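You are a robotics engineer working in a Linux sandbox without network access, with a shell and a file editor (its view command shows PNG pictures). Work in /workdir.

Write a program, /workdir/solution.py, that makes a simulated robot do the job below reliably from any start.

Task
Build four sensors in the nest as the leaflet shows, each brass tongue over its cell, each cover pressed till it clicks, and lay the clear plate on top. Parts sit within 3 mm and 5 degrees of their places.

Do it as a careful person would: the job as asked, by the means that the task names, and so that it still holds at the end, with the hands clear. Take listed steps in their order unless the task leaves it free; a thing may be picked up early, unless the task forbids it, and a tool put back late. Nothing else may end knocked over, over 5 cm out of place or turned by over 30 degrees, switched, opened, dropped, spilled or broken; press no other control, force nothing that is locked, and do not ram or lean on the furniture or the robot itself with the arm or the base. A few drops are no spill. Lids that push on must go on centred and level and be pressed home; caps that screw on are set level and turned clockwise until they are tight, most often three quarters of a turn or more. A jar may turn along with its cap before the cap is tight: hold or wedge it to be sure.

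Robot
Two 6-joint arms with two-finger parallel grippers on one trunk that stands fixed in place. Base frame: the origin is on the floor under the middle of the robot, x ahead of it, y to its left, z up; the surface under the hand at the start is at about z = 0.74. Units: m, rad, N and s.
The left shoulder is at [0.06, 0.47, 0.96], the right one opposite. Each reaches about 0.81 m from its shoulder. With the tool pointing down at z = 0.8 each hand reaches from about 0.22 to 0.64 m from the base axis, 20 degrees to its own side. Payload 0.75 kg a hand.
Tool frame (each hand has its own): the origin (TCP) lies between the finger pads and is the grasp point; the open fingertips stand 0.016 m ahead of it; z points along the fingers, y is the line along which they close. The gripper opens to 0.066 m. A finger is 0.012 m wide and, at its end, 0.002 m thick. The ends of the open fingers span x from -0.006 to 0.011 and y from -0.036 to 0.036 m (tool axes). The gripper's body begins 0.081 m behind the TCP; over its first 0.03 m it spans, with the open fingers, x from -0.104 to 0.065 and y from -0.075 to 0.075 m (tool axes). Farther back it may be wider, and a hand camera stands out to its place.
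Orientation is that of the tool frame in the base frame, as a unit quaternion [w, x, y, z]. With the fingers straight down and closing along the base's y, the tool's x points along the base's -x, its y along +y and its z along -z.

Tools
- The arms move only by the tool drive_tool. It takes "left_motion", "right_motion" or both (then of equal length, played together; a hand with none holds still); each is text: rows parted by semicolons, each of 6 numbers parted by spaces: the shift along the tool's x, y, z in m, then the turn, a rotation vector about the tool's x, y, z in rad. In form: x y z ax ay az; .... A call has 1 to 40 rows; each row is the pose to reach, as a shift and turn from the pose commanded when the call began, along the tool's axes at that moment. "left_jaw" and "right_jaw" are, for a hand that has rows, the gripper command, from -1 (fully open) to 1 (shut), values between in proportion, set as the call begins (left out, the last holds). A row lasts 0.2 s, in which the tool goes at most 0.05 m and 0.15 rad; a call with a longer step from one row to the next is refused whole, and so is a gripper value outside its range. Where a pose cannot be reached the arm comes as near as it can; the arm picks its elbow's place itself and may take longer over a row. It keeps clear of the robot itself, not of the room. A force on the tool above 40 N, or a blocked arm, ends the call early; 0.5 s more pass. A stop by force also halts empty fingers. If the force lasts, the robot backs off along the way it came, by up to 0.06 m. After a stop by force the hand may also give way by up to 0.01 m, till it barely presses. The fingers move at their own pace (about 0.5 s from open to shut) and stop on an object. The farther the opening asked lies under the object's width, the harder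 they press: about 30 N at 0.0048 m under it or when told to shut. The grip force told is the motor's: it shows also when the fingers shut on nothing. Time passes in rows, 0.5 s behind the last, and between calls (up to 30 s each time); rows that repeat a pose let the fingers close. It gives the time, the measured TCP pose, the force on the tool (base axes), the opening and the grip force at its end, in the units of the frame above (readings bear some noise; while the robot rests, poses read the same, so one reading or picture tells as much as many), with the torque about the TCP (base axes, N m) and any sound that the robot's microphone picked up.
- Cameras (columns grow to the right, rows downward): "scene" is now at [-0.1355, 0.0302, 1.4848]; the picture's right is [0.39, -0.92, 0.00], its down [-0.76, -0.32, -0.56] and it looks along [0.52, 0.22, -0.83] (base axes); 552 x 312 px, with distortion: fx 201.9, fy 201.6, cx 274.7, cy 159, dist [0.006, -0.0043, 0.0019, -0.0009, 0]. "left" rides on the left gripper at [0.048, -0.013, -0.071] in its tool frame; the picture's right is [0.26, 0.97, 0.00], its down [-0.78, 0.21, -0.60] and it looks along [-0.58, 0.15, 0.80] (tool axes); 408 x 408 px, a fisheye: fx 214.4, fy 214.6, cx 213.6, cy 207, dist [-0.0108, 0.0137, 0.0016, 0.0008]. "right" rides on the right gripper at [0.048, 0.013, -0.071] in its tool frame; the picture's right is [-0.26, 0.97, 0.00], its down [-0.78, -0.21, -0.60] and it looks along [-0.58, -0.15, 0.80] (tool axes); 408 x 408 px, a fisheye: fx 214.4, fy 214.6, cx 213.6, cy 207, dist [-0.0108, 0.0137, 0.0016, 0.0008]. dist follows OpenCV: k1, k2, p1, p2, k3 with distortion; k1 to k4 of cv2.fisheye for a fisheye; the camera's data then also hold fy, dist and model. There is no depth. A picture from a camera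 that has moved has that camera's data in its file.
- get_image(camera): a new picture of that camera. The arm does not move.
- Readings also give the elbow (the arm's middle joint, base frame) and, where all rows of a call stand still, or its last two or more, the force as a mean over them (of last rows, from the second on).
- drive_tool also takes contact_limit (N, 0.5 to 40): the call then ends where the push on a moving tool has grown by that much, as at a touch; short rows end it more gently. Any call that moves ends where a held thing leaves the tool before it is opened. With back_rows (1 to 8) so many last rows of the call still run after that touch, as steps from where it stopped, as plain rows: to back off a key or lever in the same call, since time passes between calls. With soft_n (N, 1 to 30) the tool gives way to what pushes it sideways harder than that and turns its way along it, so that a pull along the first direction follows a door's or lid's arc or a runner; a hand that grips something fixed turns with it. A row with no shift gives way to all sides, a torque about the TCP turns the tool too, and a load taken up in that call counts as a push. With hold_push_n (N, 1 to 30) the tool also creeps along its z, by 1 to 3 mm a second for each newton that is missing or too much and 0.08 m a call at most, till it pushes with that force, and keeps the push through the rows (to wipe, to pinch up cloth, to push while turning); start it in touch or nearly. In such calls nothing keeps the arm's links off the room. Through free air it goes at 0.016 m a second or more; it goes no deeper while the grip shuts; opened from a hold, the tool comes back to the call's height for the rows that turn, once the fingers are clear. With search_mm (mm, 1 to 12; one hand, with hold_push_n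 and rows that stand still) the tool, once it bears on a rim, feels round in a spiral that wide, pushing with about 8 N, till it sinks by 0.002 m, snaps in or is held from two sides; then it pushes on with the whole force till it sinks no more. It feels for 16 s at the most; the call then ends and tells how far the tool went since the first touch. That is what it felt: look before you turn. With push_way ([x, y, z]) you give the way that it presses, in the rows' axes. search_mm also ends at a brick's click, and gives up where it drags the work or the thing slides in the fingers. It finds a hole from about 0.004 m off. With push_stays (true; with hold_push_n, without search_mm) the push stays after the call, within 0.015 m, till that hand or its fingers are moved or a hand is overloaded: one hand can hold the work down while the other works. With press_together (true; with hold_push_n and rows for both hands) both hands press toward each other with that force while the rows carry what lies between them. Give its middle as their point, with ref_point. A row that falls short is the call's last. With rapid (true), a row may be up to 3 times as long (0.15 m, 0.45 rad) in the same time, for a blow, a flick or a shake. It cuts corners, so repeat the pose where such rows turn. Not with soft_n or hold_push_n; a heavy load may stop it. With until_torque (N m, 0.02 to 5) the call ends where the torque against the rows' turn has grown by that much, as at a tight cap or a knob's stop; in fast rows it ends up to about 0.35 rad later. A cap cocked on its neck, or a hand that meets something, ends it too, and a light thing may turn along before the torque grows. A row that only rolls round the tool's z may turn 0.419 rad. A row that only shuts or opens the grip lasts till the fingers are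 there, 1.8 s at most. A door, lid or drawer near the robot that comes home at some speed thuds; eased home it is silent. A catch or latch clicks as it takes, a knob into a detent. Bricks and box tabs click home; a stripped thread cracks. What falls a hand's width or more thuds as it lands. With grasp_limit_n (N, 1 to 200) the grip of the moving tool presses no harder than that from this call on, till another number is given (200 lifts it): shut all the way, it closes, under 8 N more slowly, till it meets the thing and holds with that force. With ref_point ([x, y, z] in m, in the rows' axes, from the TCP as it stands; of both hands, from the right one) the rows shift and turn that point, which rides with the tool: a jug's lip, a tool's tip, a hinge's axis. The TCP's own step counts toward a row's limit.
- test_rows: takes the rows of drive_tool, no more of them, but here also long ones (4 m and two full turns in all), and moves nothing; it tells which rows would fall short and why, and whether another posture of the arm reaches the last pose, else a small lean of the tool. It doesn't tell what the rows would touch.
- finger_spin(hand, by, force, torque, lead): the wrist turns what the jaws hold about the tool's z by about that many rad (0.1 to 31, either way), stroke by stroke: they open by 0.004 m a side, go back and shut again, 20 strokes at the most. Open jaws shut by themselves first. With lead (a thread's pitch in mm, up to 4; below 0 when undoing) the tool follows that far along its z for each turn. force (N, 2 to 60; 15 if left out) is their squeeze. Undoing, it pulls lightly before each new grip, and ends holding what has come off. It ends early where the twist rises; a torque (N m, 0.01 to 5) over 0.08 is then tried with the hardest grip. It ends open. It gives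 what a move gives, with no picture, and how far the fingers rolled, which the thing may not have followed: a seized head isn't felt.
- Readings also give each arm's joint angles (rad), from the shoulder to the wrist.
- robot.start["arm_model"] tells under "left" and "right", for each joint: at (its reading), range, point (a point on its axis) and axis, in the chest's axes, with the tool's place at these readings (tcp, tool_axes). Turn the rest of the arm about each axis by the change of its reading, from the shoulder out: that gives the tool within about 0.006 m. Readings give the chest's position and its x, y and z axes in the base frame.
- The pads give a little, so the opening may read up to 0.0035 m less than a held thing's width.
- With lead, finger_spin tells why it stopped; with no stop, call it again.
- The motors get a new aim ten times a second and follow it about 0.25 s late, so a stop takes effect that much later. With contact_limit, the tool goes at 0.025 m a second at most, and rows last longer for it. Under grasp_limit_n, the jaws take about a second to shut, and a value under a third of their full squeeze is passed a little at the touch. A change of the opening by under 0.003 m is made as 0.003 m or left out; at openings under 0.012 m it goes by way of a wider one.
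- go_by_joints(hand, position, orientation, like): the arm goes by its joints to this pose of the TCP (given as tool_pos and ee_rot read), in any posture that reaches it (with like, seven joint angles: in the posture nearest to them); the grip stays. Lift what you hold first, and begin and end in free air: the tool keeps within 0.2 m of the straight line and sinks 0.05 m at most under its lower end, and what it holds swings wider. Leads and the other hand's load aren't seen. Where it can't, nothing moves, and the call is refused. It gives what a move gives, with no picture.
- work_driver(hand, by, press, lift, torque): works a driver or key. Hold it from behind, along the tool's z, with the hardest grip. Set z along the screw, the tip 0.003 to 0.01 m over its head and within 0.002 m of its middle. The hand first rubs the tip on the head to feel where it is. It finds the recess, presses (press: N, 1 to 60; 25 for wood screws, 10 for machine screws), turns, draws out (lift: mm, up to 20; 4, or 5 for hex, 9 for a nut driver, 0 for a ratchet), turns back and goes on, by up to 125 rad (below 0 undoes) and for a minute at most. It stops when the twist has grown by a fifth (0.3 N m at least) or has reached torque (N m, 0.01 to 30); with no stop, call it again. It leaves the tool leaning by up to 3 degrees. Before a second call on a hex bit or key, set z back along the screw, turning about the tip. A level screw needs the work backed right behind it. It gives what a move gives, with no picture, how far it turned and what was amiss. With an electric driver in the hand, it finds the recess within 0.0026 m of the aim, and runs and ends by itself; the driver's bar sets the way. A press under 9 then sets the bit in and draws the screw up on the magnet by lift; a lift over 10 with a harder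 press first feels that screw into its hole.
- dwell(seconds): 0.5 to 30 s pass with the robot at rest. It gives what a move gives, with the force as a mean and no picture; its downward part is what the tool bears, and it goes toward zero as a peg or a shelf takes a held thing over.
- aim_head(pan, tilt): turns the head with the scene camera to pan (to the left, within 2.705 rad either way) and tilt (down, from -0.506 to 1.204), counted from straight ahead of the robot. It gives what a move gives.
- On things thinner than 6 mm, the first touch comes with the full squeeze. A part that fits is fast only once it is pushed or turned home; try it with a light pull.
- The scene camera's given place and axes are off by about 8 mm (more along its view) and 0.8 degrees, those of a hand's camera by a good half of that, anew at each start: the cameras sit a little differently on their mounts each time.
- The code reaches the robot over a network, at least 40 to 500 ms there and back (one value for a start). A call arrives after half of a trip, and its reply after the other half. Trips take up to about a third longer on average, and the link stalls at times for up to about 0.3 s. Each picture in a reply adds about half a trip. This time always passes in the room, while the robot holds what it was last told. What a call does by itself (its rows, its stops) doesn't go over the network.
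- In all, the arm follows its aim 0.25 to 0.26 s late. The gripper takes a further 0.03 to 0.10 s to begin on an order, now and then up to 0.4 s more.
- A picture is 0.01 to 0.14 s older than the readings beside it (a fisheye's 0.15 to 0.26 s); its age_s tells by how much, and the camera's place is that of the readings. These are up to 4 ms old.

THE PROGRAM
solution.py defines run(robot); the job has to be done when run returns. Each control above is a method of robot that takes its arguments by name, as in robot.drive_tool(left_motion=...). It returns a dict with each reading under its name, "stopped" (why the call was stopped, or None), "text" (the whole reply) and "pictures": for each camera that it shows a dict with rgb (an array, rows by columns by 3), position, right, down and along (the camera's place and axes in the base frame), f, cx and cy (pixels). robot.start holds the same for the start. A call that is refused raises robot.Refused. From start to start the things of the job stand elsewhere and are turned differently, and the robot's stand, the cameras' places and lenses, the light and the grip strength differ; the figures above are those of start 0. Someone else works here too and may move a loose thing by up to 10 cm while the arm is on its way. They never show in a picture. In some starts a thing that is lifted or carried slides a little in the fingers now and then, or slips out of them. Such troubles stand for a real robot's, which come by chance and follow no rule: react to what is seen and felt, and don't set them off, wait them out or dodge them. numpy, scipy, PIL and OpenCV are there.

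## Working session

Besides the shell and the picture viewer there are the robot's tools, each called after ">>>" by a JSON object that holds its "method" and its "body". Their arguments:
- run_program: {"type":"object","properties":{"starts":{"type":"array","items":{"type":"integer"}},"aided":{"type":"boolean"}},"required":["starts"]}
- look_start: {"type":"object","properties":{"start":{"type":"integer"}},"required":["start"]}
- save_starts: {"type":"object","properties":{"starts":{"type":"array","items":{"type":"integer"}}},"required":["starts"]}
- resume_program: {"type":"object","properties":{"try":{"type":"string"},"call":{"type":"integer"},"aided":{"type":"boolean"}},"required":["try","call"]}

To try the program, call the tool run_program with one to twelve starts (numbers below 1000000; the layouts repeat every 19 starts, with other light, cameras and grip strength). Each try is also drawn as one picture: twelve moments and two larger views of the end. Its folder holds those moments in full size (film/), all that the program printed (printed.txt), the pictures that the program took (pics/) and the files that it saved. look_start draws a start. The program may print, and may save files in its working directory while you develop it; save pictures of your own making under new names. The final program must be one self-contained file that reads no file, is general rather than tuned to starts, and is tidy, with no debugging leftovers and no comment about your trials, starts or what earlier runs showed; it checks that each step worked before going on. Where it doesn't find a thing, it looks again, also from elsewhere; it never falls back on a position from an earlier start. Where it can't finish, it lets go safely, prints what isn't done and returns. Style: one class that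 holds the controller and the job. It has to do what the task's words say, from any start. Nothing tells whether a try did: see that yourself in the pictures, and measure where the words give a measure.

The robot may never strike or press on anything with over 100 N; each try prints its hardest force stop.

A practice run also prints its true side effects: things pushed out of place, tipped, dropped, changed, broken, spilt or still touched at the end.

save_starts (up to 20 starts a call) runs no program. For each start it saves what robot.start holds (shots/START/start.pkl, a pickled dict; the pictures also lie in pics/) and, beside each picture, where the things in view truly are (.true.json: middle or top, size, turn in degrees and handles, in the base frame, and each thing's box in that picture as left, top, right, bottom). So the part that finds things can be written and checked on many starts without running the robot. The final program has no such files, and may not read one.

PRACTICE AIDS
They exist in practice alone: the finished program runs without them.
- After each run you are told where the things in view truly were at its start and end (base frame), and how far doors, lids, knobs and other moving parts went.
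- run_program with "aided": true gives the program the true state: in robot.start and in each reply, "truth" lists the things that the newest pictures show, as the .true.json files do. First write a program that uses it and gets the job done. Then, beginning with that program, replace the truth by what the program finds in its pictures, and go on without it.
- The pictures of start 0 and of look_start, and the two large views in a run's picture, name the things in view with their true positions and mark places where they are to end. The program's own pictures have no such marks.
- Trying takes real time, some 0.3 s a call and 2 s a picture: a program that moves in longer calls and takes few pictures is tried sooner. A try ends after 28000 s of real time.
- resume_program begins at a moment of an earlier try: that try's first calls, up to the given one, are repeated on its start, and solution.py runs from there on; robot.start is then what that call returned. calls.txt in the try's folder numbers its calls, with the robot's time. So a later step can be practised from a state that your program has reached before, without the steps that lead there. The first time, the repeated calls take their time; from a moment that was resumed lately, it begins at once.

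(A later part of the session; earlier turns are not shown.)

```bash
cd /workdir && cat src/d_find.py
```

```text
# ---------------------------------------------------------------- finding things by colour

MAT_HEIGHT = 0.75
CLEAR_SIGHT = np.array([-np.sin(0.22), 0, np.cos(0.22)])
SURVEY = ((0.46, 0.44, -1.57, 0), (0.46, 0.24, -1.57, 0), (0.46, 0.04, -1.57, 0),
          (0.58, 0.14, 0, 0), (0.58, 0.36, 0, 0), (0.36, 0.34, 0, 0), (0.35, 0.08, 0.4, 0))
CALIBRATION_VIEWS = ((0.2, -2.2, 0.1), (0.17, -1.0, 0.55), (0.17, 0.1, 0.0), (0.17, 1.1, 0.55), (0.2, 2.3, 0.1))
ALL_ROUND = ((0.2, -1.8, 0.0), (0.2, 0.0, 0.0), (0.2, 1.8, 0.0), (0.17, 0.0, 0.45))
CLOSE_VIEWS = ((0.12, 1.6, 0.35), (0.12, -1.6, 0.35), (0.12, 0.0, 0.6))


def whiten(cov):
    return np.linalg.inv(np.linalg.cholesky(cov))


def red_marks(view, z):
    """The middles of the red patches on the plane at height z that are as large as the nest's arrows."""
    r, g, b = np.moveaxis(cv2.GaussianBlur(view.rgb.astype(np.float32), (0, 0), 0.8), -1, 0)
    red = (r - 2 * g + b > 0.1 * (r + g + b) + 6) & (r > 1.25 * g) & (r > b) & view.free
    marks = []
    for outline in cv2.findContours(red.astype(np.uint8), cv2.RETR_EXTERNAL, cv2.CHAIN_APPROX_NONE)[0]:
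        points = on_plane(view, outline[:, 0], z)
        moments = cv2.moments((points[:, :2] / MM).astype(np.float32))
        if 50 < moments["m00"] < 450 and norm(points - view.T[:3, 3]).max() < 0.42:
            marks.append((moments["m00"], np.array([moments["m10"], moments["m01"], 0]) / moments["m00"] * MM + z * UP))
    return [middle for _, middle in sorted(marks, key=lambda m: -m[0])[:6]]


MAT, WOOD, GREEN, BRASS, GREY, BLACK, GLARE = range(7)
MAT_HUE = np.array([-0.44, 0, -0.044])
HUES = np.array([[-0.55, 0.0], [0.25, -0.38], [-0.55, -0.62], [0.2, -0.95], [0.0, 0.02]], np.float32)


def white_balance(view):
    """The gains that give the mat, which fills most of this view of the bench, its true hue."""
    bench = ring(grid((0.12, 0.01), (0.36, 0.01)) + (0.45, 0), MAT_HEIGHT)
    colours = sample(view.rgb, project(view, bench)) + 1.0
    colours = colours[colours.max(1) > 0.4 * np.percentile(colours.max(1), 75)]
    hues = np.log(colours / colours[:, 1:2])
    return np.exp(MAT_HUE - np.median(hues[hues[:, 0] <= np.median(hues[:, 0])], 0))


def colour_classes(rgb):
    """Each pixel's colour class, after balancing the picture's cast and brightness on the mat."""
    smooth = cv2.GaussianBlur(rgb.astype(np.float32), (0, 0), 0.8) + 6
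    hue, light = np.log(smooth[..., ::2] / smooth[..., 1:2]), smooth[..., 1]
    teal = (hue[..., 0] < -0.25) & (hue[..., 1] - hue[..., 0] > 0.25) & (light > 50)
    level = 150
    if teal.sum() > 1000:
        hue, level = hue + np.clip(HUES[MAT] - np.median(hue[teal], 0), -0.15, 0.15) * (0.6, 1), np.median(light[teal])
    classes = norm(hue[..., None, :] - HUES).argmin(-1).astype(np.uint8)
    classes[(light < 0.6 * level) & ((classes == GREY) | (light < 0.22 * level))] = BLACK
    classes[smooth.min(-1) > 215] = GLARE
    return classes


def patch(x0, x1, y0, y1, z, *colours):
    """Points on a top face, with the colour classes that it may show."""
    points = grid((0.5, 0.25), (0.5, 0.25)) * (x1 - x0, y1 - y0) + ((x0 + x1) / 2, (y0 + y1) / 2)
    return ring(points, z) * MM, colours


COUNTS = dict(plate=1, shell=4, cover=4, module=4, cell=4)

# For each kind of part: the score of a sure fit and the least that counts as a find; the height at
# which it usually rests over the mat; the step and the reach of a search; the turn after which it
# looks the same and the step of the turns tried; the blob that betrays it (height, inner and outer
# radius, worth of each colour class); its paint.
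KINDS = dict(
    plate=Record(sure=0.33, least=0.3, rest=8 * MM, grain=3 * MM, reach=9 * MM, period=180, turn=3,
                 blob=(30, 12, 30, {BLACK: 1}),
                 paint=[patch(-8, 8, -8, 8, 34, BLACK), patch(24, 100, -30, 30, 12, MAT, GREY, WOOD, GLARE),
                        patch(-100, -24, -30, 30, 12, MAT, GREY, WOOD, GLARE)]),
    shell=Record(sure=0.33, least=0.32, rest=0, grain=4 * MM, reach=24 * MM, period=360, turn=10,
                 blob=(8, 15, 50, {BLACK: 1, GREY: 0.6, BRASS: 1}),
                 paint=[patch(-21, -14, -3.5, 3.5, FLOOR, BRASS, WOOD, GLARE), patch(7, 22, -8, 8, FLOOR, BLACK, GREY),
                        patch(-7, -2, -11, 11, FLOOR, BLACK, GREY)]),
    cover=Record(sure=0.55, least=0.5, rest=0, grain=4 * MM, reach=24 * MM, period=180, turn=10,
                 blob=(11, 15, 46, {GREY: 1, GLARE: 0.9, BLACK: 0.7}),
                 paint=[patch(x - 6, x + 6, -11, 11, 12, GREY, GLARE, BLACK) for x in (-19, 19)]),
    module=Record(sure=0.3, least=0.25, rest=0, grain=2.2 * MM, reach=11 * MM, period=360, turn=15,
                  blob=(5, 12, 28, {GREEN: 1.6, BRASS: 1, GLARE: 0.5, GREY: 0.2}),
                  paint=[patch(-10, 10, y - 0.5, y + 0.5, 5.1, GREEN, GLARE) for y in (-9.3, 9.3)]
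                  + [patch(-25, -14, -1, 1, 6, BRASS, WOOD, GLARE)]),
    cell=Record(sure=0.5, least=0.48, rest=8 * MM, grain=2 * MM, reach=10 * MM, period=1, turn=1,
                blob=(12, 10, 21, {GREY: 1, GLARE: 1, BLACK: 1, WOOD: 0.9}),
                paint=[patch(-7, 7, -7, 7, 5, GREY, GLARE, BLACK, WOOD)]))
KINDS["upturned shell"] = Record(**vars(KINDS["shell"]) | dict(
    least=0.4, paint=[patch(-25, 25, -5, 5, 15, BLACK, GREY)]
    + [patch(-3, 3, y - 5, y + 5, 14, BLACK, GREY, GLARE) for y in (27, 41)]))
KINDS["upturned module"] = Record(**vars(KINDS["module"]) | dict(
    least=0.35, blob=(7, 10, 24, {BLACK: 1, GREY: 1}),
    paint=[patch(-8, 8, -8, 8, 7.65, BLACK, GREY), patch(14, 25, -1, 1, 2, BRASS, WOOD, GLARE)]))

MAP_STEP = 2 * MM
MAP = np.stack(np.meshgrid(np.arange(0.2, 0.76, MAP_STEP), np.arange(-0.64, 0.64, MAP_STEP), indexing="ij"), -1)
LEVEL = [np.eye(4)]
TILTS, SLIGHT_TILTS = ([about(2, way) @ about(0, angle * DEG) @ about(2, -way)
                        for angle in angles for way in np.arange(8) * np.pi / 4] for angles in ((22, 45), (3, 9)))


def both_ways_up(kind):
    return [other for other in KINDS if upright(other) == upright(kind)]


def sharpness(view, points):
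    """How finely a view shows a level surface at these points, in pixels per square mm."""
    way = view.T[:3, 3] - points
    steep = way[..., 2] / norm(way)
    return (view.focal[0] * MM / norm(way)) ** 2 * steep * (steep > 0.45) * is_free(view, project(view, points))


def colour_map(views, z):
    """The share of each colour class on the level plane at height z; all zero where no view shows it."""
    points = np.dstack([MAP, np.full(MAP.shape[:2], z)])
    shares = np.zeros(MAP.shape[:2] + (GLARE + 1,), np.float32)
    for view in views:
        fine = sharpness(view, points)
        classes = sample(view.colours, project(view, points), cv2.INTER_NEAREST)
        shares += np.eye(GLARE + 1, dtype=np.float32)[classes] * (fine ** 2 * (fine > 0.2))[..., None]
    return shares / np.maximum(shares.sum(-1, keepdims=True), 1e-9)


def map_cell(points):
    cells = np.round((points[..., :2] - MAP[0, 0]) / MAP_STEP).astype(int)
    return tuple(np.clip(cells[..., k], 0, MAP.shape[k] - 1) for k in (0, 1))


def map_outline(solids):
    """The map's cells over which these solids stand."""
    mask = np.zeros(MAP.shape[:2], np.uint8)
    for solid in solids:
        cells = np.round((solid.corners[:, :2] - MAP[0, 0]) / MAP_STEP)[:, ::-1].astype(np.int32)
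        cv2.fillConvexPoly(mask, cv2.convexHull(cells), 1)
    return mask > 0


def map_distance(mask):
    """Each cell's distance from the masked ones."""
    return cv2.distanceTransform((~mask).astype(np.uint8), cv2.DIST_L2, 5) * MAP_STEP


def opened(mask, size):
    """The mask without its specks."""
    return cv2.morphologyEx(mask.astype(np.uint8), cv2.MORPH_OPEN, np.ones((size, size), np.uint8))


def mat_outline(shares):
    """The map's cells inside the mat's edge."""
    teal = opened(shares[..., MAT] > 0.6, 7)
    box = cv2.boxPoints(cv2.minAreaRect(cv2.findNonZero(teal)))
    return cv2.fillConvexPoly(np.zeros_like(teal), np.round(box).astype(np.int32), 1) > 0


def blobs(views, kind, ground, allowed):
    """The places where the colours hint at a part of this kind, the likeliest first."""
    height, inner, outer, worth = KINDS[kind].blob
    value = colour_map(views, ground + height * MM) @ np.array([worth.get(c, 0) for c in range(GLARE + 1)], np.float32)
    distance = norm(grid((outer + 4, 2), (outer + 4, 2))).reshape(2 * round(outer / 2 + 2) + 1, -1)
    core, halo = distance <= inner, np.abs(distance - outer) <= 4
    within, around = (cv2.filter2D(value * allowed, -1, mask / mask.sum()) for mask in (core, halo))
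    response, places = within - 0.8 * around, []
    while response.max() > 0.15 and len(places) < 14:
        place = MAP[np.unravel_index(response.argmax(), response.shape)]
        places.append(np.r_[place, ground + height * MM])
        response[norm(MAP - place) < outer * MM] = 0
    return places


def paint_match(views, kind, T):
    """The share of a part's patches that show their colours."""
    shares = []
    for points, colours in KINDS[kind].paint:
        pixels = [(view, project(view, apply(T, points))) for view in views]
        seen = np.concatenate([sample(view.colours, p, cv2.INTER_NEAREST)[is_free(view, p)] for view, p in pixels])
        shares.append(np.isin(seen, colours).mean() if len(seen) else 0.7)
    return np.mean(shares)


def shows_top(view, kind, T):
    """Whether a cover at this pose shows the vent in its top, or a cell the fine lettering of its plus side."""
    if kind == "cover":
        return sweep(view, VENT, T, grid((3 * MM, 0.5 * MM), (3 * MM, 0.5 * MM), (0, 1)), 0.5).max() > 0.2
    spots = grid((12, 0.5), (12, 0.5))
    face = sample(view.rgb, project(view, apply(T, ring(spots, 5) * MM)), cv2.INTER_CUBIC).mean(-1).reshape(49, 49)
    face = cv2.GaussianBlur(face, (0, 0), 1.0)
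    blank = cv2.morphologyEx(face, cv2.MORPH_CLOSE, cv2.getStructuringElement(cv2.MORPH_ELLIPSE, (7, 7)))
    return np.percentile(((blank - face) / (blank + 30)).ravel()[norm(spots) < 8], 85) > 0.011


def judged(result, views, kind, trust=0.3):
    """Weighs a fit's score, but for a share taken on trust, by the part's colours; lowers it if seen edge on."""
    facing = np.array([unit(view.T[:3, 3] - result.T[:3, 3]) @ result.T[:3, 2] for view in views])
    paint = paint_match([view for view, f in zip(views, facing) if f >= facing.max() - 0.3], kind, result.T)
    result.score *= (trust + (1 - trust) * paint) * np.clip(facing.max() / (0.55 if kind == "cell" else 0.3), 0, 1) ** 2
    return result


def identify(views, kind, place, ground, tilts):
    """The best fit of a part of this kind round a place, in the views that show it best."""
    traits, shape = KINDS[kind], SHAPES[kind]
    around = place + ring(circle(traits.blob[2] * 0.7 * MM, sides=8), 0)
    worth = [sharpness(view, around).mean() * (sharpness(view, around) > 0).mean() ** 2 for view in views]
    views = [views[k] for k in np.argsort(worth)[::-1][:3] if worth[k] > 0.3 * max(worth)]
    level = tilts is LEVEL
    middle = pose(-UP * (place[2] - ground - traits.rest))
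    poses = [pose(place) @ tilt @ about(2, yaw * DEG) @ middle for tilt in tilts
             for yaw in np.arange(0, traits.period, traits.turn * (1 if level else 1.5))]
    cov = spread(10 * MM, 6 * MM, 0.02 if level else 0.3, 0.2)
    fits = []
    for view in views[:2 if level else 1]:
        sight = place - view.T[:3, 3]
        steps = grid(*[(traits.reach, traits.grain)] * 2, (10 * MM * (norm(sight) < 0.17), 10 * MM))
        shifts = steps * (1, 1, 0) + steps[:, 2:] * sight / sight[2]
        blur = round(0.55 * traits.grain * view.focal[0] / norm(sight) * 2) / 2
        for T in search(view, shape, poses, shifts, blur, 2 if level else 6):
            T = fit([view], shape, T, cov, (2 * blur + 2, 2 * blur + 1, blur + 2, 3)).T
            along = grid((16 * MM, 2 * MM)) * unit(T[:3, 3] - view.T[:3, 3])
            T = pose(along[sum(sweep(other, shape, T, along, 2.0) for other in views).argmax()]) @ T
            fits.append(judged(fit(views, shape, T, cov, (6, 4, 3, 2, 2), slack=2 * MM), views, kind))
    if not level and best_of(fits).score > 0.5 * traits.least:
        centre = pose(UP * traits.blob[0] * MM / 2)
        starts = [levelled(best_of(fits).T @ centre) @ tilt @ inverse(centre) for tilt in TILTS[:8]]
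        fits += [judged(fit(views, shape, T, cov, slack=2 * MM), views, kind) for T in starts]
    for view in views:
        view.blurred.clear()
    return Record(kind=kind, **vars(best_of(fits)))
```

```bash
cd /workdir && cat src/f_ctl.py
```

```text
# ---------------------------------------------------------------- the controller and the job

# The leaflet's steps, each as a kind of part and the pockets that get one.
STEPS = (("shell", (0, 1, 2, 3)), ("cell", (0,)), ("module", (0,)), ("cover", (0,)),
         ("cell", (1, 2, 3)), ("module", (1, 2, 3)), ("cover", (1, 2, 3)), ("plate", (0,)))
RELAY_COST = 4.0
PADS = TIP + np.array([[0, -0.02, 0], [0, 0.02, 0]])
PRESSES = (8, 14, 18, 21, 24, 27, 30, 33, 36)
MOST_SETBACKS, MOST_SURVEYS, MOST_ATTEMPTS, MOST_LANDINGS, MOST_PULLS, MOST_SHOVES = 40, 6, 100, 12, 6, 8
MOST_LAG, LEEWAY, FOOTING, HANDY = 6 * MM, 37 * MM, 40 * MM, 2.0
NEST_SURE, LEANING = 0.3, 0.15
NUDGES = np.array([[0, 0, 7], [4, 0, 4], [-4, 0, 4], [0, 4, 4], [0, -4, 4]]) * MM
TURNABOUT = np.array([0.002, 0.001, 0.001, 0.004, 0.004, 0.004])


class Mishap(Exception):
    """A step went wrong in a way that can be made good."""


class CannotFinish(Exception):
    """The job can't be carried on."""


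class SensorBuilder:
    """Drives both arms, keeps track of the things on the bench and does the job."""

    def __init__(self, robot):
        self.robot, self.reading = robot, robot.start
        self.arms = [self.new_arm("left", -1), self.new_arm("right", 1)]
        self.nest, self.mat_height, self.far_edge = None, MAT_HEIGHT, 0.68
        self.loose, self.sensors, self.disturbed = [], [{} for _ in POCKETS], set()
        self.missing, self.attempts, self.surveys, self.pulls, self.shoves = [], [], 0, 0, 0
        self.nest_lost = self.snapped = False
        self.mat = self.taken = self.nest_home = None
        self.posts = np.zeros(MAP.shape[:2], bool)

    def new_arm(self, name, side):
        arm = Record(name=name, side=side, shoulder=np.array([0.06, -0.47 * side, 0.96]), offset=np.zeros(6),
                     command=None, goal=None, way=np.zeros(6), adrift=False, held=None, parked=True)
        view = make_view(self.reading["pictures"][name])
        arm.mount, arm.gains = inverse(self.read_pose(arm)) @ view.T, white_balance(view)
        return arm

    # ------------------------------------------------------------ moving

    def read_pose(self, arm):
        w, x, y, z = self.reading[arm.name + "_ee_rot"]
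        return pose(self.reading[arm.name + "_tool_pos"], Rotation.from_quat([x, y, z, w]).as_matrix())

    def gap(self, arm):
        return self.reading[arm.name + "_finger_gap"]

    def joints(self, arm):
        return joints_for(arm, self.read_pose(arm)) + arm.offset

    def tool(self, arm):
        return tool_pose(arm, self.joints(arm))

    def anchor(self, arm, T):
        """Goes to a pose given outright, so that the pose from which rows count is known."""
        x, y, z, w = Rotation.from_matrix(T[:3, :3]).as_quat()
        self.reading = self.robot.go_by_joints(
            hand=arm.name, position=T[:3, 3].tolist(), orientation=[float(w), float(x), float(y), float(z)],
            like=np.insert(joints_for(arm, T), 2, 0).tolist())
        arm.command, arm.goal, arm.adrift = T, self.joints(arm), False

    def regain(self, arm):
        """Backs off upward after a stop and anchors the arm anew."""
        self.lift(arm, 0.06, 0.01)
        try:
            self.anchor(arm, arm.command)
        except self.robot.Refused:
            self.lift(arm, 0.06, 0.01)
            self.anchor(arm, PARKED[arm.name])

    def send(self, arm, aims, gap=None):
        """Plays joint aims as rows."""
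        rows, last = [], arm.command
        for aim in aims:
            start = joints_for(arm, last)
            step = change(last, tool_pose(arm, aim))
            count = int(max(norm(step[:3]) / 0.04, np.abs(aim - start).sum() / 0.2, norm(step[3:]) / 0.125)) + 1
            rows += [tool_pose(arm, start + (aim - start) * (k + 1) / count) for k in range(count)]
            last = rows[-1]
        for first in range(0, len(rows), 40):
            batch = rows[first:first + 40]
            motion = "; ".join(" ".join(f"{value:.6f}" for value in change(arm.command, T)) for T in batch)
            order = {arm.name + "_motion": motion}
            if gap is not None:
                order[arm.name + "_jaw"] = float(np.clip(1 - 2 * gap / WIDEST, -1, 1))
            self.reading = self.robot.drive_tool(**order)
            arm.command = batch[-1]
            self.snapped |= "snap" in (self.reading.get("heard") or "")
            if trouble := self.reading["stopped"] or next((key for key in self.reading if "out of reach" in key), None):
                arm.command, arm.goal, arm.adrift = self.read_pose(arm), self.joints(arm), True
                raise Mishap(trouble.split(";")[0])

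    def follow(self, arm, path, gap=None):
        """Follows joint angles, leading each joint by as much as its load and friction hold it back."""
        aims = []
        for q in path:
            arm.way, arm.goal = np.clip(arm.way + (q - arm.goal) / TURNABOUT, -1, 1), q
            sag, friction = droop(arm, q)
            aims.append(within_reach(q - arm.offset - sag + friction * arm.way))
        self.send(arm, aims + aims[-1:], gap)

    def glide(self, arm, T, step=8 * MM, gap=None):
        """Moves the tool in a straight line to a pose."""
        start = tool_pose(arm, arm.goal)
        way = change(start, T)
        count = int(max(norm(way[:3]) / step, norm(way[3:]) / 0.08)) + 1
        self.follow(arm, [joints_for(arm, changed(start, way * (k + 1) / count)) for k in range(count)], gap)

    def lift(self, arm, height, step=4 * MM, gap=None):
        self.glide(arm, drawn_in(arm, raised(tool_pose(arm, arm.goal), height)), step, gap)

    def set_gap(self, arm, gap):
        self.send(arm, [joints_for(arm, arm.command)] * 4, gap)

    @staticmethod
    def way_down(arm, drop, points, shifts, axes, step):
        """Poses that lower the tool while the wrist alone, which sticks least, shifts these points of it sideways."""
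        rows = np.vstack([axes.T[:2] @ jacobian(arm, arm.goal, point)[:3, 3:] for point in points])
        wrist = np.linalg.solve(rows.T @ rows + np.eye(3) * 1e-4, rows.T @ shifts[:, :2].ravel())
        start = tool_pose(arm, arm.goal + np.r_[0, 0, 0, wrist])
        drop += (apply(start, points) - apply(tool_pose(arm, arm.goal), points)).mean(0) @ axes[:, 2]
        return [pose(-axes[:, 2] * depth) @ start for depth in np.linspace(0, drop, int(abs(drop) / step) + 2)[1:]]

    def home_in(self, arm, T, points, gains=(1.0, 0.7, 0.5, 0.5, 0.5, 0.5)):
        """Comes down onto a pose in ever shorter steps, which average out the tremor; false if it is held up."""
        axes = approach_axes(T)
        for k, gain in enumerate(gains):
            miss = (apply(self.tool(arm), points) - apply(T, points)) @ axes
            above = miss[:, 2].mean()
            if k >= 2 and abs(above) < 1.2 * MM and norm(miss[:, :2]).max() < 1.0 * MM:
                break
            lag = apply(self.tool(arm), points) - apply(tool_pose(arm, arm.goal), points)
            if lag.mean(0) @ axes[:, 2] > MOST_LAG:
                return False
            drop = min(0.55 * above + 1 * MM, above) * (abs(above) > 1.2 * MM)
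            path = self.way_down(arm, drop, points, -gain * miss, axes, 1.5 * MM)
            self.follow(arm, [joints_for(arm, S) for S in path])
        return True

    def land(self, arm, T, points):
        """Comes down the last bit, slanting inward, since an arm that bears on something slides outward."""
        miss = apply(self.tool(arm), points) - apply(T, points)
        path = self.way_down(arm, min(miss[:, 2].mean() + 1 * MM, 10 * MM), points, -0.3 * miss, np.eye(3), 0.7 * MM)
        inward = unit((arm.shoulder - T[:3, 3]) * (1, 1, 0))
        slants = [0.28 * max(4 * MM - S[2, 3] + path[-1][2, 3], 0) for S in path]
        self.follow(arm, [joints_for(arm, pose(inward * slant) @ S) for slant, S in zip(slants, path)])

    def aloft(self, arm, T):
        """The pose, raised over all that stands on the bench and kept off the leaflet behind it."""
        points = OPEN_GRIPPER.at if arm.held is None else np.vstack(
            [OPEN_GRIPPER.at, apply(arm.held.grip, SHAPES[arm.held.kind].at)])
        points = apply(T, points)
        rise = max(self.mat_height + NEST_HEIGHT + PIN_HEIGHT + 0.018 - points[:, 2].min(), 0)
        back = max((points[:, 0] - 0.4 * (points[:, 2] + rise - self.mat_height)).max() - self.far_edge, 0)
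        return drawn_in(arm, pose((-back, 0, rise)) @ T)

    def travel(self, arm, T, gap=None):
        """Goes up, across and down to a pose, with the other arm out of the way."""
        for other in self.arms:
            if other is not arm and not other.parked:
                self.park(other)
        arm.parked = False
        here, there = tool_pose(arm, arm.goal), self.aloft(arm, T)
        start, end = joints_for(arm, self.aloft(arm, here)), joints_for(arm, there)
        if norm(tool_pose(arm, start)[:3, 3] - here[:3, 3]) > 4 * MM:
            self.glide(arm, tool_pose(arm, start), step=0.02)
        count = int(np.abs(end - start).max() / 0.1) + 1
        across = [tool_pose(arm, start + (end - start) * (k + 1) / count) for k in range(count)]
        self.follow(arm, [joints_for(arm, self.aloft(arm, S)) for S in across], gap)
        if norm(self.tool(arm)[:3, 3] - there[:3, 3]) > 9 * MM:
            self.anchor(arm, arm.command)
        if norm(there[:3, 3] - T[:3, 3]) > 1 * MM:
            self.glide(arm, T, step=0.015)

    def park(self, arm):
        arm.parked = True
        self.travel(arm, PARKED[arm.name])
        arm.parked = True

    # ------------------------------------------------------------ looking

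    def look(self, arm):
        view = make_view(self.robot.get_image(camera=arm.name)["pictures"][arm.name], arm.gains)
        view.arm, view.q, view.gap = arm, self.joints(arm) - arm.offset, self.gap(arm)
        return self.placed(view)

    @staticmethod
    def placed(view):
        """Gives a view its camera's pose and its gripper's mask, by the arm's present calibration."""
        arm = view.arm
        view.T = arm.mount
        view.between = view.lit & ~silhouette(view, BODY_IN_VIEW.solids, 3)
        view.free = view.between & ~silhouette(view, finger_shape(view.gap).solids, 3)
        view.T, view.blurred = tool_pose(arm, view.q + arm.offset) @ arm.mount, {}
        return view

    def viewpoint(self, arm, point, distance, twist, lean=0.0):
        """A tool pose well above the bench from which the camera sees the point clear of the fingers."""
        outward = np.arctan2(*(point - arm.shoulder)[1::-1])
        for tilt in np.arange(lean, 1.0, 0.05):
            aimed = flat(*point, outward) @ about(1, -tilt) @ about(2, twist) @ about(1, 0.15) @ DOWN
            for away in np.arange(distance, 0.4, 0.01):
                T = aimed @ pose(-arm.mount[:3, 3] - away * CLEAR_SIGHT)
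                if apply(T, OPEN_GRIPPER.at)[:, 2].min() > self.mat_height + 0.1:
                    break
            if reachable(arm, T, 0.012):
                return T
        return None

    def look_at(self, arm, point, stations):
        """Pictures of a point from those stations (distance, twist, lean) that the arm can reach."""
        for station in stations:
            if (T := self.viewpoint(arm, point, *station)) is not None:
                self.travel(arm, self.aloft(arm, T), WIDEST if arm.held is None else None)
                yield self.look(arm)

    def nearest_arm(self, point):
        return min(self.arms, key=lambda arm: norm(point - arm.shoulder) + 0.03 * arm.parked)

    def survey(self, arm):
        """Pictures of this arm's half of the bench; each new survey is taken from other places."""
        views, aside = [], (0, 1, -1)[self.surveys % 3]
        for x, y, twist, lean in SURVEY:
            point = np.array([x - 0.02 * aside, -arm.side * (y + 0.05 * aside), self.mat_height])
            outward = np.arctan2(*(point - arm.shoulder)[1::-1])
            views += self.look_at(arm, point, [(0.225, arm.side * (twist + 0.4 * aside) - outward, lean)])
        return views

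    # ------------------------------------------------------------ calibrating

    def calibrate_mount(self, arm, views):
        """Finds where the camera sits on the gripper from the fingers' outlines."""
        plain = [Record(**{**vars(view), "T": arm.mount, "free": view.lit, "blurred": {}}) for view in views]
        fingers, cov = finger_shape(views[0].gap), spread(6 * MM, 6 * MM, 0.006, 0.006)
        shifts = grid((12 * MM, 1.5 * MM), (12 * MM, 1.5 * MM), (9 * MM, 3 * MM))
        found = best_of(fit(plain, fingers, T, cov, (5, 4, 3, 2, 2), np.eye(4))
                        for view in plain[:3] for T in search(view, fingers, [np.eye(4)], shifts, keep=2))
        arm.mount = arm.seen_mount = inverse(found.T) @ arm.mount
        arm.mount_cov = found.cov * len(views) + spread(0.1 * MM, 0.1 * MM, 0.001, 0.001)
        return found.score

    def spot_nest(self, view, cov):
        """Finds the nest anywhere in a view, starting from pairs of its red arrows."""
        height = self.mat_height + NEST_HEIGHT
        arrows, guesses = red_marks(view, height), []
        known = [apply(pocket, ARROW_MIDDLE) for pocket in POCKETS]
        for k, a in enumerate(arrows):
            for b in arrows[:k]:
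                for c, d in ((0, 1), (1, 0), (0, 2), (2, 0), (0, 3), (1, 2)):
                    if abs(norm(b - a) / norm(known[d] - known[c]) - 1) < 0.16:
                        yaw = np.arctan2(*(b - a)[1::-1]) - np.arctan2(*(known[d] - known[c])[1::-1])
                        guesses.append(flat(*(a + b) / 2, yaw) @ pose(-(known[c] + known[d]) / 2))
        guesses.sort(key=lambda T: -sum(min(norm(apply(T, known) - a)) < 0.02 for a in arrows))
        return best_of(fit([view], SHAPES["nest"], T, cov, (14, 10, 8, 6, 4, 3, 2, 2)) for T in guesses[:6])

    def calibrate_joints(self, sightings):
        """Finds the joints' offsets, the cameras' mounts and the nest's pose that best explain the sightings."""
        first = levelled(self.nest.T)

        def unpack(x):
            for k, arm in enumerate(self.arms):
                arm.offset = x[12 * k:12 * k + 6]
                arm.mount = inverse(changed(np.eye(4), x[12 * k + 6:12 * k + 12])) @ arm.seen_mount
            self.nest.T = first @ flat(*x[24:])

        def misfit(x):
            unpack(x)
            terms = [[(self.nest.T[2, 3] - NEST_HEIGHT - MAT_HEIGHT) / 0.01]]
            for k, arm in enumerate(self.arms):
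                terms += [arm.offset / 0.04, whiten(arm.mount_cov) @ x[12 * k + 6:12 * k + 12]]
            for view, seen, weight in sightings:
                camera = tool_pose(view.arm, view.q + view.arm.offset) @ view.arm.mount
                terms.append(weight @ change(camera @ seen, self.nest.T))
            return np.concatenate(terms)

        result = least_squares(misfit, np.zeros(28), loss="soft_l1", f_scale=2.0, x_scale=0.01)
        unpack(result.x)
        self.mat_height = self.nest.T[2, 3] - NEST_HEIGHT
        return np.sqrt(np.mean(result.fun[25:] ** 2))

    def sight_nest(self, views):
        """The views that show the nest well, each with the nest's pose in its camera's axes and a weight."""
        sightings = []
        for view in views:
            found = self.spot_nest(self.placed(view), spread(0.03, 0.02, 0.08, 0.15))
            if found.score > 0.33 and found.amount > 150:
                weight = whiten(4 * found.cov + spread(0.6 * MM, 0.6 * MM, 0.003, 0.003))
                self.nest = self.nest or Record(T=found.T)
                sightings.append((view, inverse(view.T) @ nearest_half_turn(found.T, self.nest.T), weight))
        return sightings

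    def get_bearings(self):
        """Surveys the bench, finds the nest and calibrates both arms on it; gives the pictures taken."""
        for arm in self.arms:
            self.anchor(arm, PARKED[arm.name])
        while self.surveys < 3:
            views, self.nest, fingers_seen = [], None, True
            for arm in self.arms:
                own = self.survey(arm)
                fingers_seen &= self.calibrate_mount(arm, own) > 0.35
                views += own
            self.surveys += 1
            sightings = self.sight_nest(views)
            if sightings and fingers_seen:
                middle = self.nest.T[:3, 3]
                near = [view for arm in self.arms[::-1] for view in self.look_at(arm, middle, CALIBRATION_VIEWS)]
                sightings += self.sight_nest(near)
                fewest = min(sum(view.arm is arm for view, _, _ in sightings) for arm in self.arms)
                if fewest >= 3 and self.calibrate_joints(sightings) < 1.8:
                    return [self.placed(view) for view in views + near]
        raise CannotFinish("the nest was not found")
```

```bash
cd /workdir && cat src/e_plan.py && grep -E "FOUND|PLAN|DOWN\?|LAID|MISHAP|SEEK|RESURVEY|TURNOVER|TURNED|CRASH|relocate" runs/041_start60/log.txt | cut -c1-200 | tail -n +81 | head -40
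```

```text
# ---------------------------------------------------------------- grips, seats and clearances

WIDEST, OPEN_WIDE, OPEN_NARROW, OPEN_TIGHT = 66 * MM, 10 * MM, 5 * MM, 3.5 * MM
OPEN_GRIPPER = joined([GRIPPER_BODY, finger_shape(WIDEST)])
PARKED = dict(left=pose((0.33, 0.52, 0.95)) @ DOWN, right=pose((0.33, -0.52, 0.95)) @ DOWN)
MAT_THICKNESS, POST_RADIUS = 11 * MM, 11.5 * MM
TRUNK_FRONT, TRUNK_TOP = 0.162, 0.86
BODY_CORNERS = np.vstack([solid.corners - (0, 0, back) for solid in GRIPPER_BODY.solids for back in (0, 0.04)])

# Where each part sits (a shell in its pocket, the plate on the nest, the rest in the shell), how far
# over that place it meets its guides, how much play these leave, and its weight.
SEATS = dict(shell=Record(T=np.eye(4), entry=5 * MM, play=1.5 * MM, weight=0.3),
             cell=Record(T=pose((CELL_X * MM, 0, FLOOR * MM)), entry=3 * MM, play=1.0 * MM, weight=0.0),
             module=Record(T=pose((MODULE_X * MM, 0, FLOOR * MM)), entry=3 * MM, play=1.0 * MM, weight=0.0),
             cover=Record(T=pose((0, 0, 9.3 * MM)), entry=3 * MM, play=1.0 * MM, weight=0.1),
             plate=Record(T=pose((0, 0, 20.5 * MM)), entry=21.5 * MM, play=1.5 * MM, weight=2.5))
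COVER_HOME = pose((0, 0, 8 * MM))
HALF_SIZES = dict(shell=(36, 17), cell=(12, 12), module=(11, 10), cover=(36, 17), plate=(103, 20))
ENDS = {kind: np.array([[-x, 0, 0], [x, 0, 0], [0, -y, 0], [0, y, 0]]) * MM for kind, (x, y) in HALF_SIZES.items()}


def misplacement(kind, seat, T):
    """How far the ends and sides of a part lie from their places, along the axes of its guides."""
    miss = apply(inverse(seat) @ T, ENDS[kind]) - ENDS[kind]
    if kind == "cell":
        miss[:, :2] = apply(inverse(seat @ about(2, np.pi / 4)), T[:3, 3])[:2]
    return miss


def make_grips(width, turns, height, steepest=45, rough=False):
    """Tool poses in a part's axes: the pads' lowest point at this height, the tool leaning about the closing line."""
    grips = []
    for turn in turns:
        for lean in np.arange(-steepest, steepest + 1, 5) * DEG:
            corner = TIP + (4.8 * MM * np.clip(lean / 0.4, -1, 1), 0, 0)
            z = (height - min(2.5 * abs(lean), 1.3)) * MM + (4.8 * MM - abs(corner[0] - TIP[0])) * abs(np.sin(lean))
            T = flat(0, 0, z, turn * DEG) @ about(1, -lean) @ DOWN @ pose(-corner)
            cost = 3 * rough + ((lean + 0.15) / 0.5) ** 2 + (max(lean - 0.35, 0) / 0.15) ** 2
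            grips.append(Record(T=T, held=T, width=width * MM, rough=rough, cost=cost))
    return grips


def shifted(grip, x, y, cost, axes=np.eye(4)):
    T = axes @ pose((x * MM, y * MM, 0)) @ grip.T
    return Record(T=T, held=T, width=grip.width, rough=grip.rough, cost=grip.cost + cost)


def beside_stem(grips, level):
    """These grips, shifted to either side until the fingers clear the shell's stem, which lies lower by level."""
    edges = np.vstack([np.linspace((x0, 0, 15.75), (x1, 0, -44), 80) for x0, x1 in ((-1.7, -23.3), (7.9, 19.8))]) * MM
    beside = []
    for grip in grips:
        x, _, z = (apply(grip.T, edges) / MM + level * UP).T
        for side in (-1, 1):
            shift = 3.5 + max((half - side * x[z < top]).max(initial=0) for half, top in ((8.9, 8), (6.75, 18.5)))
            if shift < 25:
                beside.append(shifted(grip, side * shift, 0, (shift / 25) ** 4))
    return beside


def askew(grips):
    """These grips at a slant to the long sides of a part, which turns square as the fingers shut."""
    slanted = []
    for grip, slant in product(grips, np.array([-32, -20, 20, 32]) * DEG):
        middle = apply(grip.T, TIP)
        if abs(middle[0]) + grip.width / 2 * np.tan(abs(slant)) < 32 * MM:
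            slanted.append(Record(T=pose(middle) @ about(2, slant) @ pose(-middle) @ grip.T, held=grip.T, rough=True,
                                  width=grip.width + 26 * MM * abs(slant), cost=grip.cost + 2.5 + 5 * slant ** 2))
    return slanted


GRIPS = dict(
    shell=beside_stem(make_grips(34, (0, 180), 3.4), 0),
    cell=(make_grips(24.5, range(0, 360, 90), 2.0)
          + make_grips(24.5, [turn for turn in range(0, 360, 30) if turn % 90], 2.0, rough=True)),
    module=(make_grips(23, (0, 180), 2.0) + make_grips(34.7, (48.5, 131.5, 228.5, 311.5), 2.0, rough=True)
            + [shifted(grip, 0, y, 1)
               for grip in make_grips(26.5, (90, 270), 2.0, 10, rough=True) for y in (-10.5, 10.5)]),
    cover=beside_stem(make_grips(34, (0, 180), 4.5), LEDGE),
    plate=make_grips(30, range(0, 360, 15), 17, 55),
    pin=make_grips(8, range(0, 360, 15), 24))
GRIPS["shell"] += askew(GRIPS["shell"])
GRIPS["cover"] += askew([shifted(grip, x, 0, abs(x) / 30)
                         for grip in make_grips(34, (0, 180), 3.5) for x in (-21, 0, 21)])
GRIPS["upturned shell"] = [shifted(grip, np.copysign(21, -grip.T[0, 2]), 0, 0, UPTURNS["shell"] @ raised(DOWN, 7 * MM))
                           for grip in make_grips(34, (0, 180), 2.0)]
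GRIPS["upturned module"] = GRIPS["module"]


def approach_axes(T):
    """Axes for coming down on a grip: the second is its closing line, the third as near upright as can be."""
    level = unit(np.cross(T[:3, 1], UP))
    return np.c_[level, T[:3, 1], np.cross(level, T[:3, 1])]


def backed_off(T, distance):
    return pose(approach_axes(T)[:, 2] * distance) @ T


def pressing_poses(arm, point):
    """Tool poses, with their costs, that put the shut fingers' end on a point and lean only in the arm's plane."""
    outward = np.arctan2(*(point - arm.shoulder)[1::-1])
    for lean in np.arange(0, 0.9, 0.05):
        for turn in (0, np.pi / 2, -np.pi / 2):
            corner = TIP + (4.8 * MM * min(lean / 0.1, 1) * np.cos(turn), 0, 0)
            T = flat(*point, outward) @ about(1, -lean) @ DOWN @ about(2, turn) @ pose(-corner)
            yield T, lean ** 2 + 0.2 * abs(turn)


def shoves(kind, T):
    """Pushes on a part's sides: the point pushed, the way out from it, the finger's way and where the part ends."""
    half = SHAPES[kind].solids[0].corners.max(0) * (1, 1, 0)
    gyration = (0.6 * norm(half)) ** 2
    for side, aside, slant, length in product(range(4), (-0.65, 0, 0.65), (-0.5, 0, 0.5), (0.022, 0.04)):
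        facing, after = about(2, side * np.pi / 2), T
        point, way = apply(facing, (1, aside, 0)) * half, -length * (levelled(T) @ facing @ about(2, slant))[:3, 0]
        for _ in range(10):
            step = way @ after[:3, :3] * (0.1, 0.1, 0)
            slide = (gyration * step + point * (point @ step)) / (gyration + point @ point)
            after = after @ pose(slide, np.cross(point, slide) / gyration)
        yield Record(point=apply(T, point), out=(levelled(T) @ facing)[:3, 0], way=way, after=after)


def toppled(kind, grip, swing):
    """The tool's pose once it has swung a part up and over, about the closing line, till just above the ground."""
    T = pose(turn=-unit(grip.T[:3, 1] * (1, 1, 0)) * np.sign(grip.T[2, 0]) * swing)
    return raised(T, -apply(T, SHAPES[kind].at)[:, 2].min()) @ grip.T


def look_alikes(kind, T):
    """The poses in which a part looks the same."""
    turns = dict(cell=range(0, 360, 15), cover=(0, 180), plate=(0, 180)).get(kind, (0,))
    return [T @ about(2, turn * DEG) for turn in turns]


def off_trunk(T):
    """How far the gripper's body keeps from the trunk at these tool poses."""
    corners = T[..., ::2, :3] @ BODY_CORNERS.T + T[..., ::2, 3:]
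    return (corners[..., 0, :] - TRUNK_FRONT + np.maximum(corners[..., 1, :] - TRUNK_TOP, 0)).min(-1)


def strain(arm, T):
    """The cost of working at these tool poses: high when rolled or near the arm's limits or the trunk."""
    q, room = joints_for(arm, T), off_trunk(T)
    within = reachable(arm, T, 2 * MM) & reachable(arm, pose(UP * 0.02) @ T, 1 * MM) & (room > 0)
    cost = (np.maximum(stretch(arm, T) - 0.57, 0) / 0.022) ** 2 + (T[..., 2, 1] / 0.35) ** 2
    cost += (q[..., 3] / 1.3) ** 6 + (np.maximum(0.6 - q[..., 4], 0) / 0.15) ** 2 + (q[..., 5] / 3) ** 6
    room_as_read = off_trunk(tool_pose(arm, q - arm.offset))
    cost += (np.maximum(0.035 - room, 0) / 0.008) ** 2 + np.maximum(0.016 - room_as_read, 0) / MM
    return np.where(within, cost, np.inf)


def assorted(ranked, count):
    """So many of a ranked list: the first ones, and ever fewer of the later ones."""
    ranks = np.geomspace(count / 2, max(len(ranked), count) + count / 2 - 1, count) - count / 2
    return [ranked[k] for k in np.unique(np.maximum(np.round(ranks).astype(int), np.arange(count))) if k < len(ranked)]


def drawn_in(arm, T):
    """The pose, drawn toward the shoulder as far as the arm's reach demands."""
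    inward = unit((arm.shoulder - T[:3, 3] + HAND * T[:3, 2]) * (1, 1, 0))
    for distance in np.arange(0, 0.2, 1 * MM):
        if reachable(arm, pose(inward * distance) @ T):
            return pose(inward * distance) @ T
    return T


def depth_gap(points, solids, most):
    """The least distance of the points from the solids, negative inside them, up to a bound."""
    for solid in solids:
        low, high = solid.corners.min(0) - most, solid.corners.max(0) + most
        near = points[((points > low) & (points < high)).all(1)]
        most = (near @ solid.planes[:, :3].T + solid.planes[:, 3]).max(1).min(initial=most)
    return most


def distance_between(mover, T, fixed, most=0.012):
    points, solids = apply(T, mover.at), moved_solids(mover.solids, T)
    low, high = points.min(0) - most, points.max(0) + most
    near = [s for s in fixed.solids if (s.corners.max(0) > low).all() and (s.corners.min(0) < high).all()]
    inside = fixed.at[((fixed.at > low) & (fixed.at < high)).all(1)]
    return min(depth_gap(points, near, most), depth_gap(inside, solids, most))


def keeps_clear(T, gap, obstacles, graze=0.0):
    """Whether the open gripper keeps clear of the obstacles, or only grazes them, at this pose and just above it."""
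    return all(distance_between(finger_shape(round(gap, 3)), S, obstacles) > 0.5 * MM - graze
               and distance_between(GRIPPER_BODY, S, obstacles) > 7 * MM - 2 * graze
               for S in (T, backed_off(T, 5 * MM)))


@lru_cache
def shell_placings(pocket):
    """The tool poses, in the nest's axes, that can set a shell in a pocket beside the other three, and their costs."""
    full = joined([SHAPES["nest"]] + [moved(SHAPES["shell"], other) for other in POCKETS])
    placings = [(raised(POCKETS[pocket], 3 * MM) @ grip.T, grip) for grip in GRIPS["shell"] if not grip.rough]
    placings = [(T, grip.cost) for T, grip in placings if keeps_clear(T, grip.width + OPEN_NARROW, full)]
    return tuple(map(np.array, zip(*placings)))


def hardship(arms, nests, doubt):
    """For each pose of the nest, known to within a doubt, the cost of working in its least handy pocket."""
    nests = np.array([[pose((doubt, 0, 0)) @ T @ about(2, way * doubt * 10) for way in (-1, 1)] for T in nests])
    costs = [np.min([strain(arm, nests[:, :, None] @ tools) + extra for arm in arms], (0, 3))
             for tools, extra in map(shell_placings, range(len(POCKETS)))]
    return np.minimum(np.max(costs, (0, 2)), 100)


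def droop(arm, q):
    """How far each joint sags under its load, and by how much more it trails through friction."""
    lever = -jacobian(arm, q, (0, 0, -0.11))[2]
    sag = lever * (0, 0.043, 0.033, 0.2, 0.023, 0)
    if arm.held is not None:
        sag = sag - jacobian(arm, q, TIP)[2] * SEATS[upright(arm.held.kind)].weight / STIFFNESS
    return sag, np.array([0.0045, 0.0015, 0.006, 0.001, 0.0, 0.003]) + np.abs(lever) * (0, 0.022, 0, 0, 0, 0)


def within_reach(q):
    return np.clip(q, JOINT_LOW + (0, 0, 0.13, 0, 0, -0.05), JOINT_HIGH + 0.05)


def slide_spread(held, deviations):
    """The covariance of a held part's pose, from deviations along and about the tool's axes at the fingertips."""
    X = pose(-TIP) @ held
    A = np.kron(np.eye(2), X[:3, :3].T)
    A[:3, 3:] = X[:3, :3].T @ np.cross(np.eye(3), X[:3, 3]).T
    return A @ np.diag(np.square(deviations)) @ A.T

 323 PLAN upturned_module None right relay rough narrow-tight lean -39 cost 15.6 [ 633.3 -147.4  760.3] slope 23
 323 SEEK module [ 633.3 -147.4  760.3]
 331 FOUND upturned module [ 424.5 -263.0  738.6] yaw -151 slope 25
 333 MISHAP the upturned module is not where it was gaps [65.9 65.6]
 333 SEEK upturned module [ 424.5 -263.0  738.6]
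 341 RESURVEY
 371 FOUND plate [569.7 307.2 754.3] yaw 90 slope 0
 371 FOUND cover [ 605.3 -131.7  745.0] yaw 107 slope 1
 371 FOUND cover [ 579.2 -278.7  746.0] yaw 90 slope 0
 371 FOUND cover [ 507.8 -279.1  746.7] yaw 90 slope 0
 371 FOUND module [ 351.6 -128.9  748.7] yaw 105 slope 0
 371 PLAN module 2 left    lean -29 cost 1.3 [ 351.6 -128.9  748.7] slope 0
 376 relocate module 0.38 [ 1.1 -0.6  0.9 -1.1  2.5 -6.8]
 378 relocate module 0.36 [-0.0  0.1  0.1  0.2  0.4  6.3]
 392 DOWN? module False xy [0.9 0.8] z [3.3 2.4 3.0 2.8] TRUE z 2.3..11.3 tilt 1 perch 0.0
 398 DOWN? module True xy [0.1 0.4] z [0.6 0.8 0.8 0.6] TRUE z -0.7..9.3 tilt 2 perch 0.0
 402 LAID module 2 views 1 score 0.42 excess 1.37 [ -0.0   0.1   2.3  -5.1 -10.9  -2.8] TRUE z 0.3..8.3 tilt 0
 405 LAID module 2 views 2 score 0.46 excess 1.27 [  0.0   0.3   1.7 -17.6 -51.0 -10.1] TRUE z 0.3..8.3 tilt 0
 408 LAID module 2 views 3 score 0.50 excess 0.96 [ -0.2   0.5   1.3   5.2 -40.3  -5.9] TRUE z 0.3..8.3 tilt 0
 410 LAID module 2 views 4 score 0.50 excess 0.90 [ -0.3   0.7   1.2  33.8 -39.3  -4.1] TRUE z 0.3..8.3 tilt 0
```

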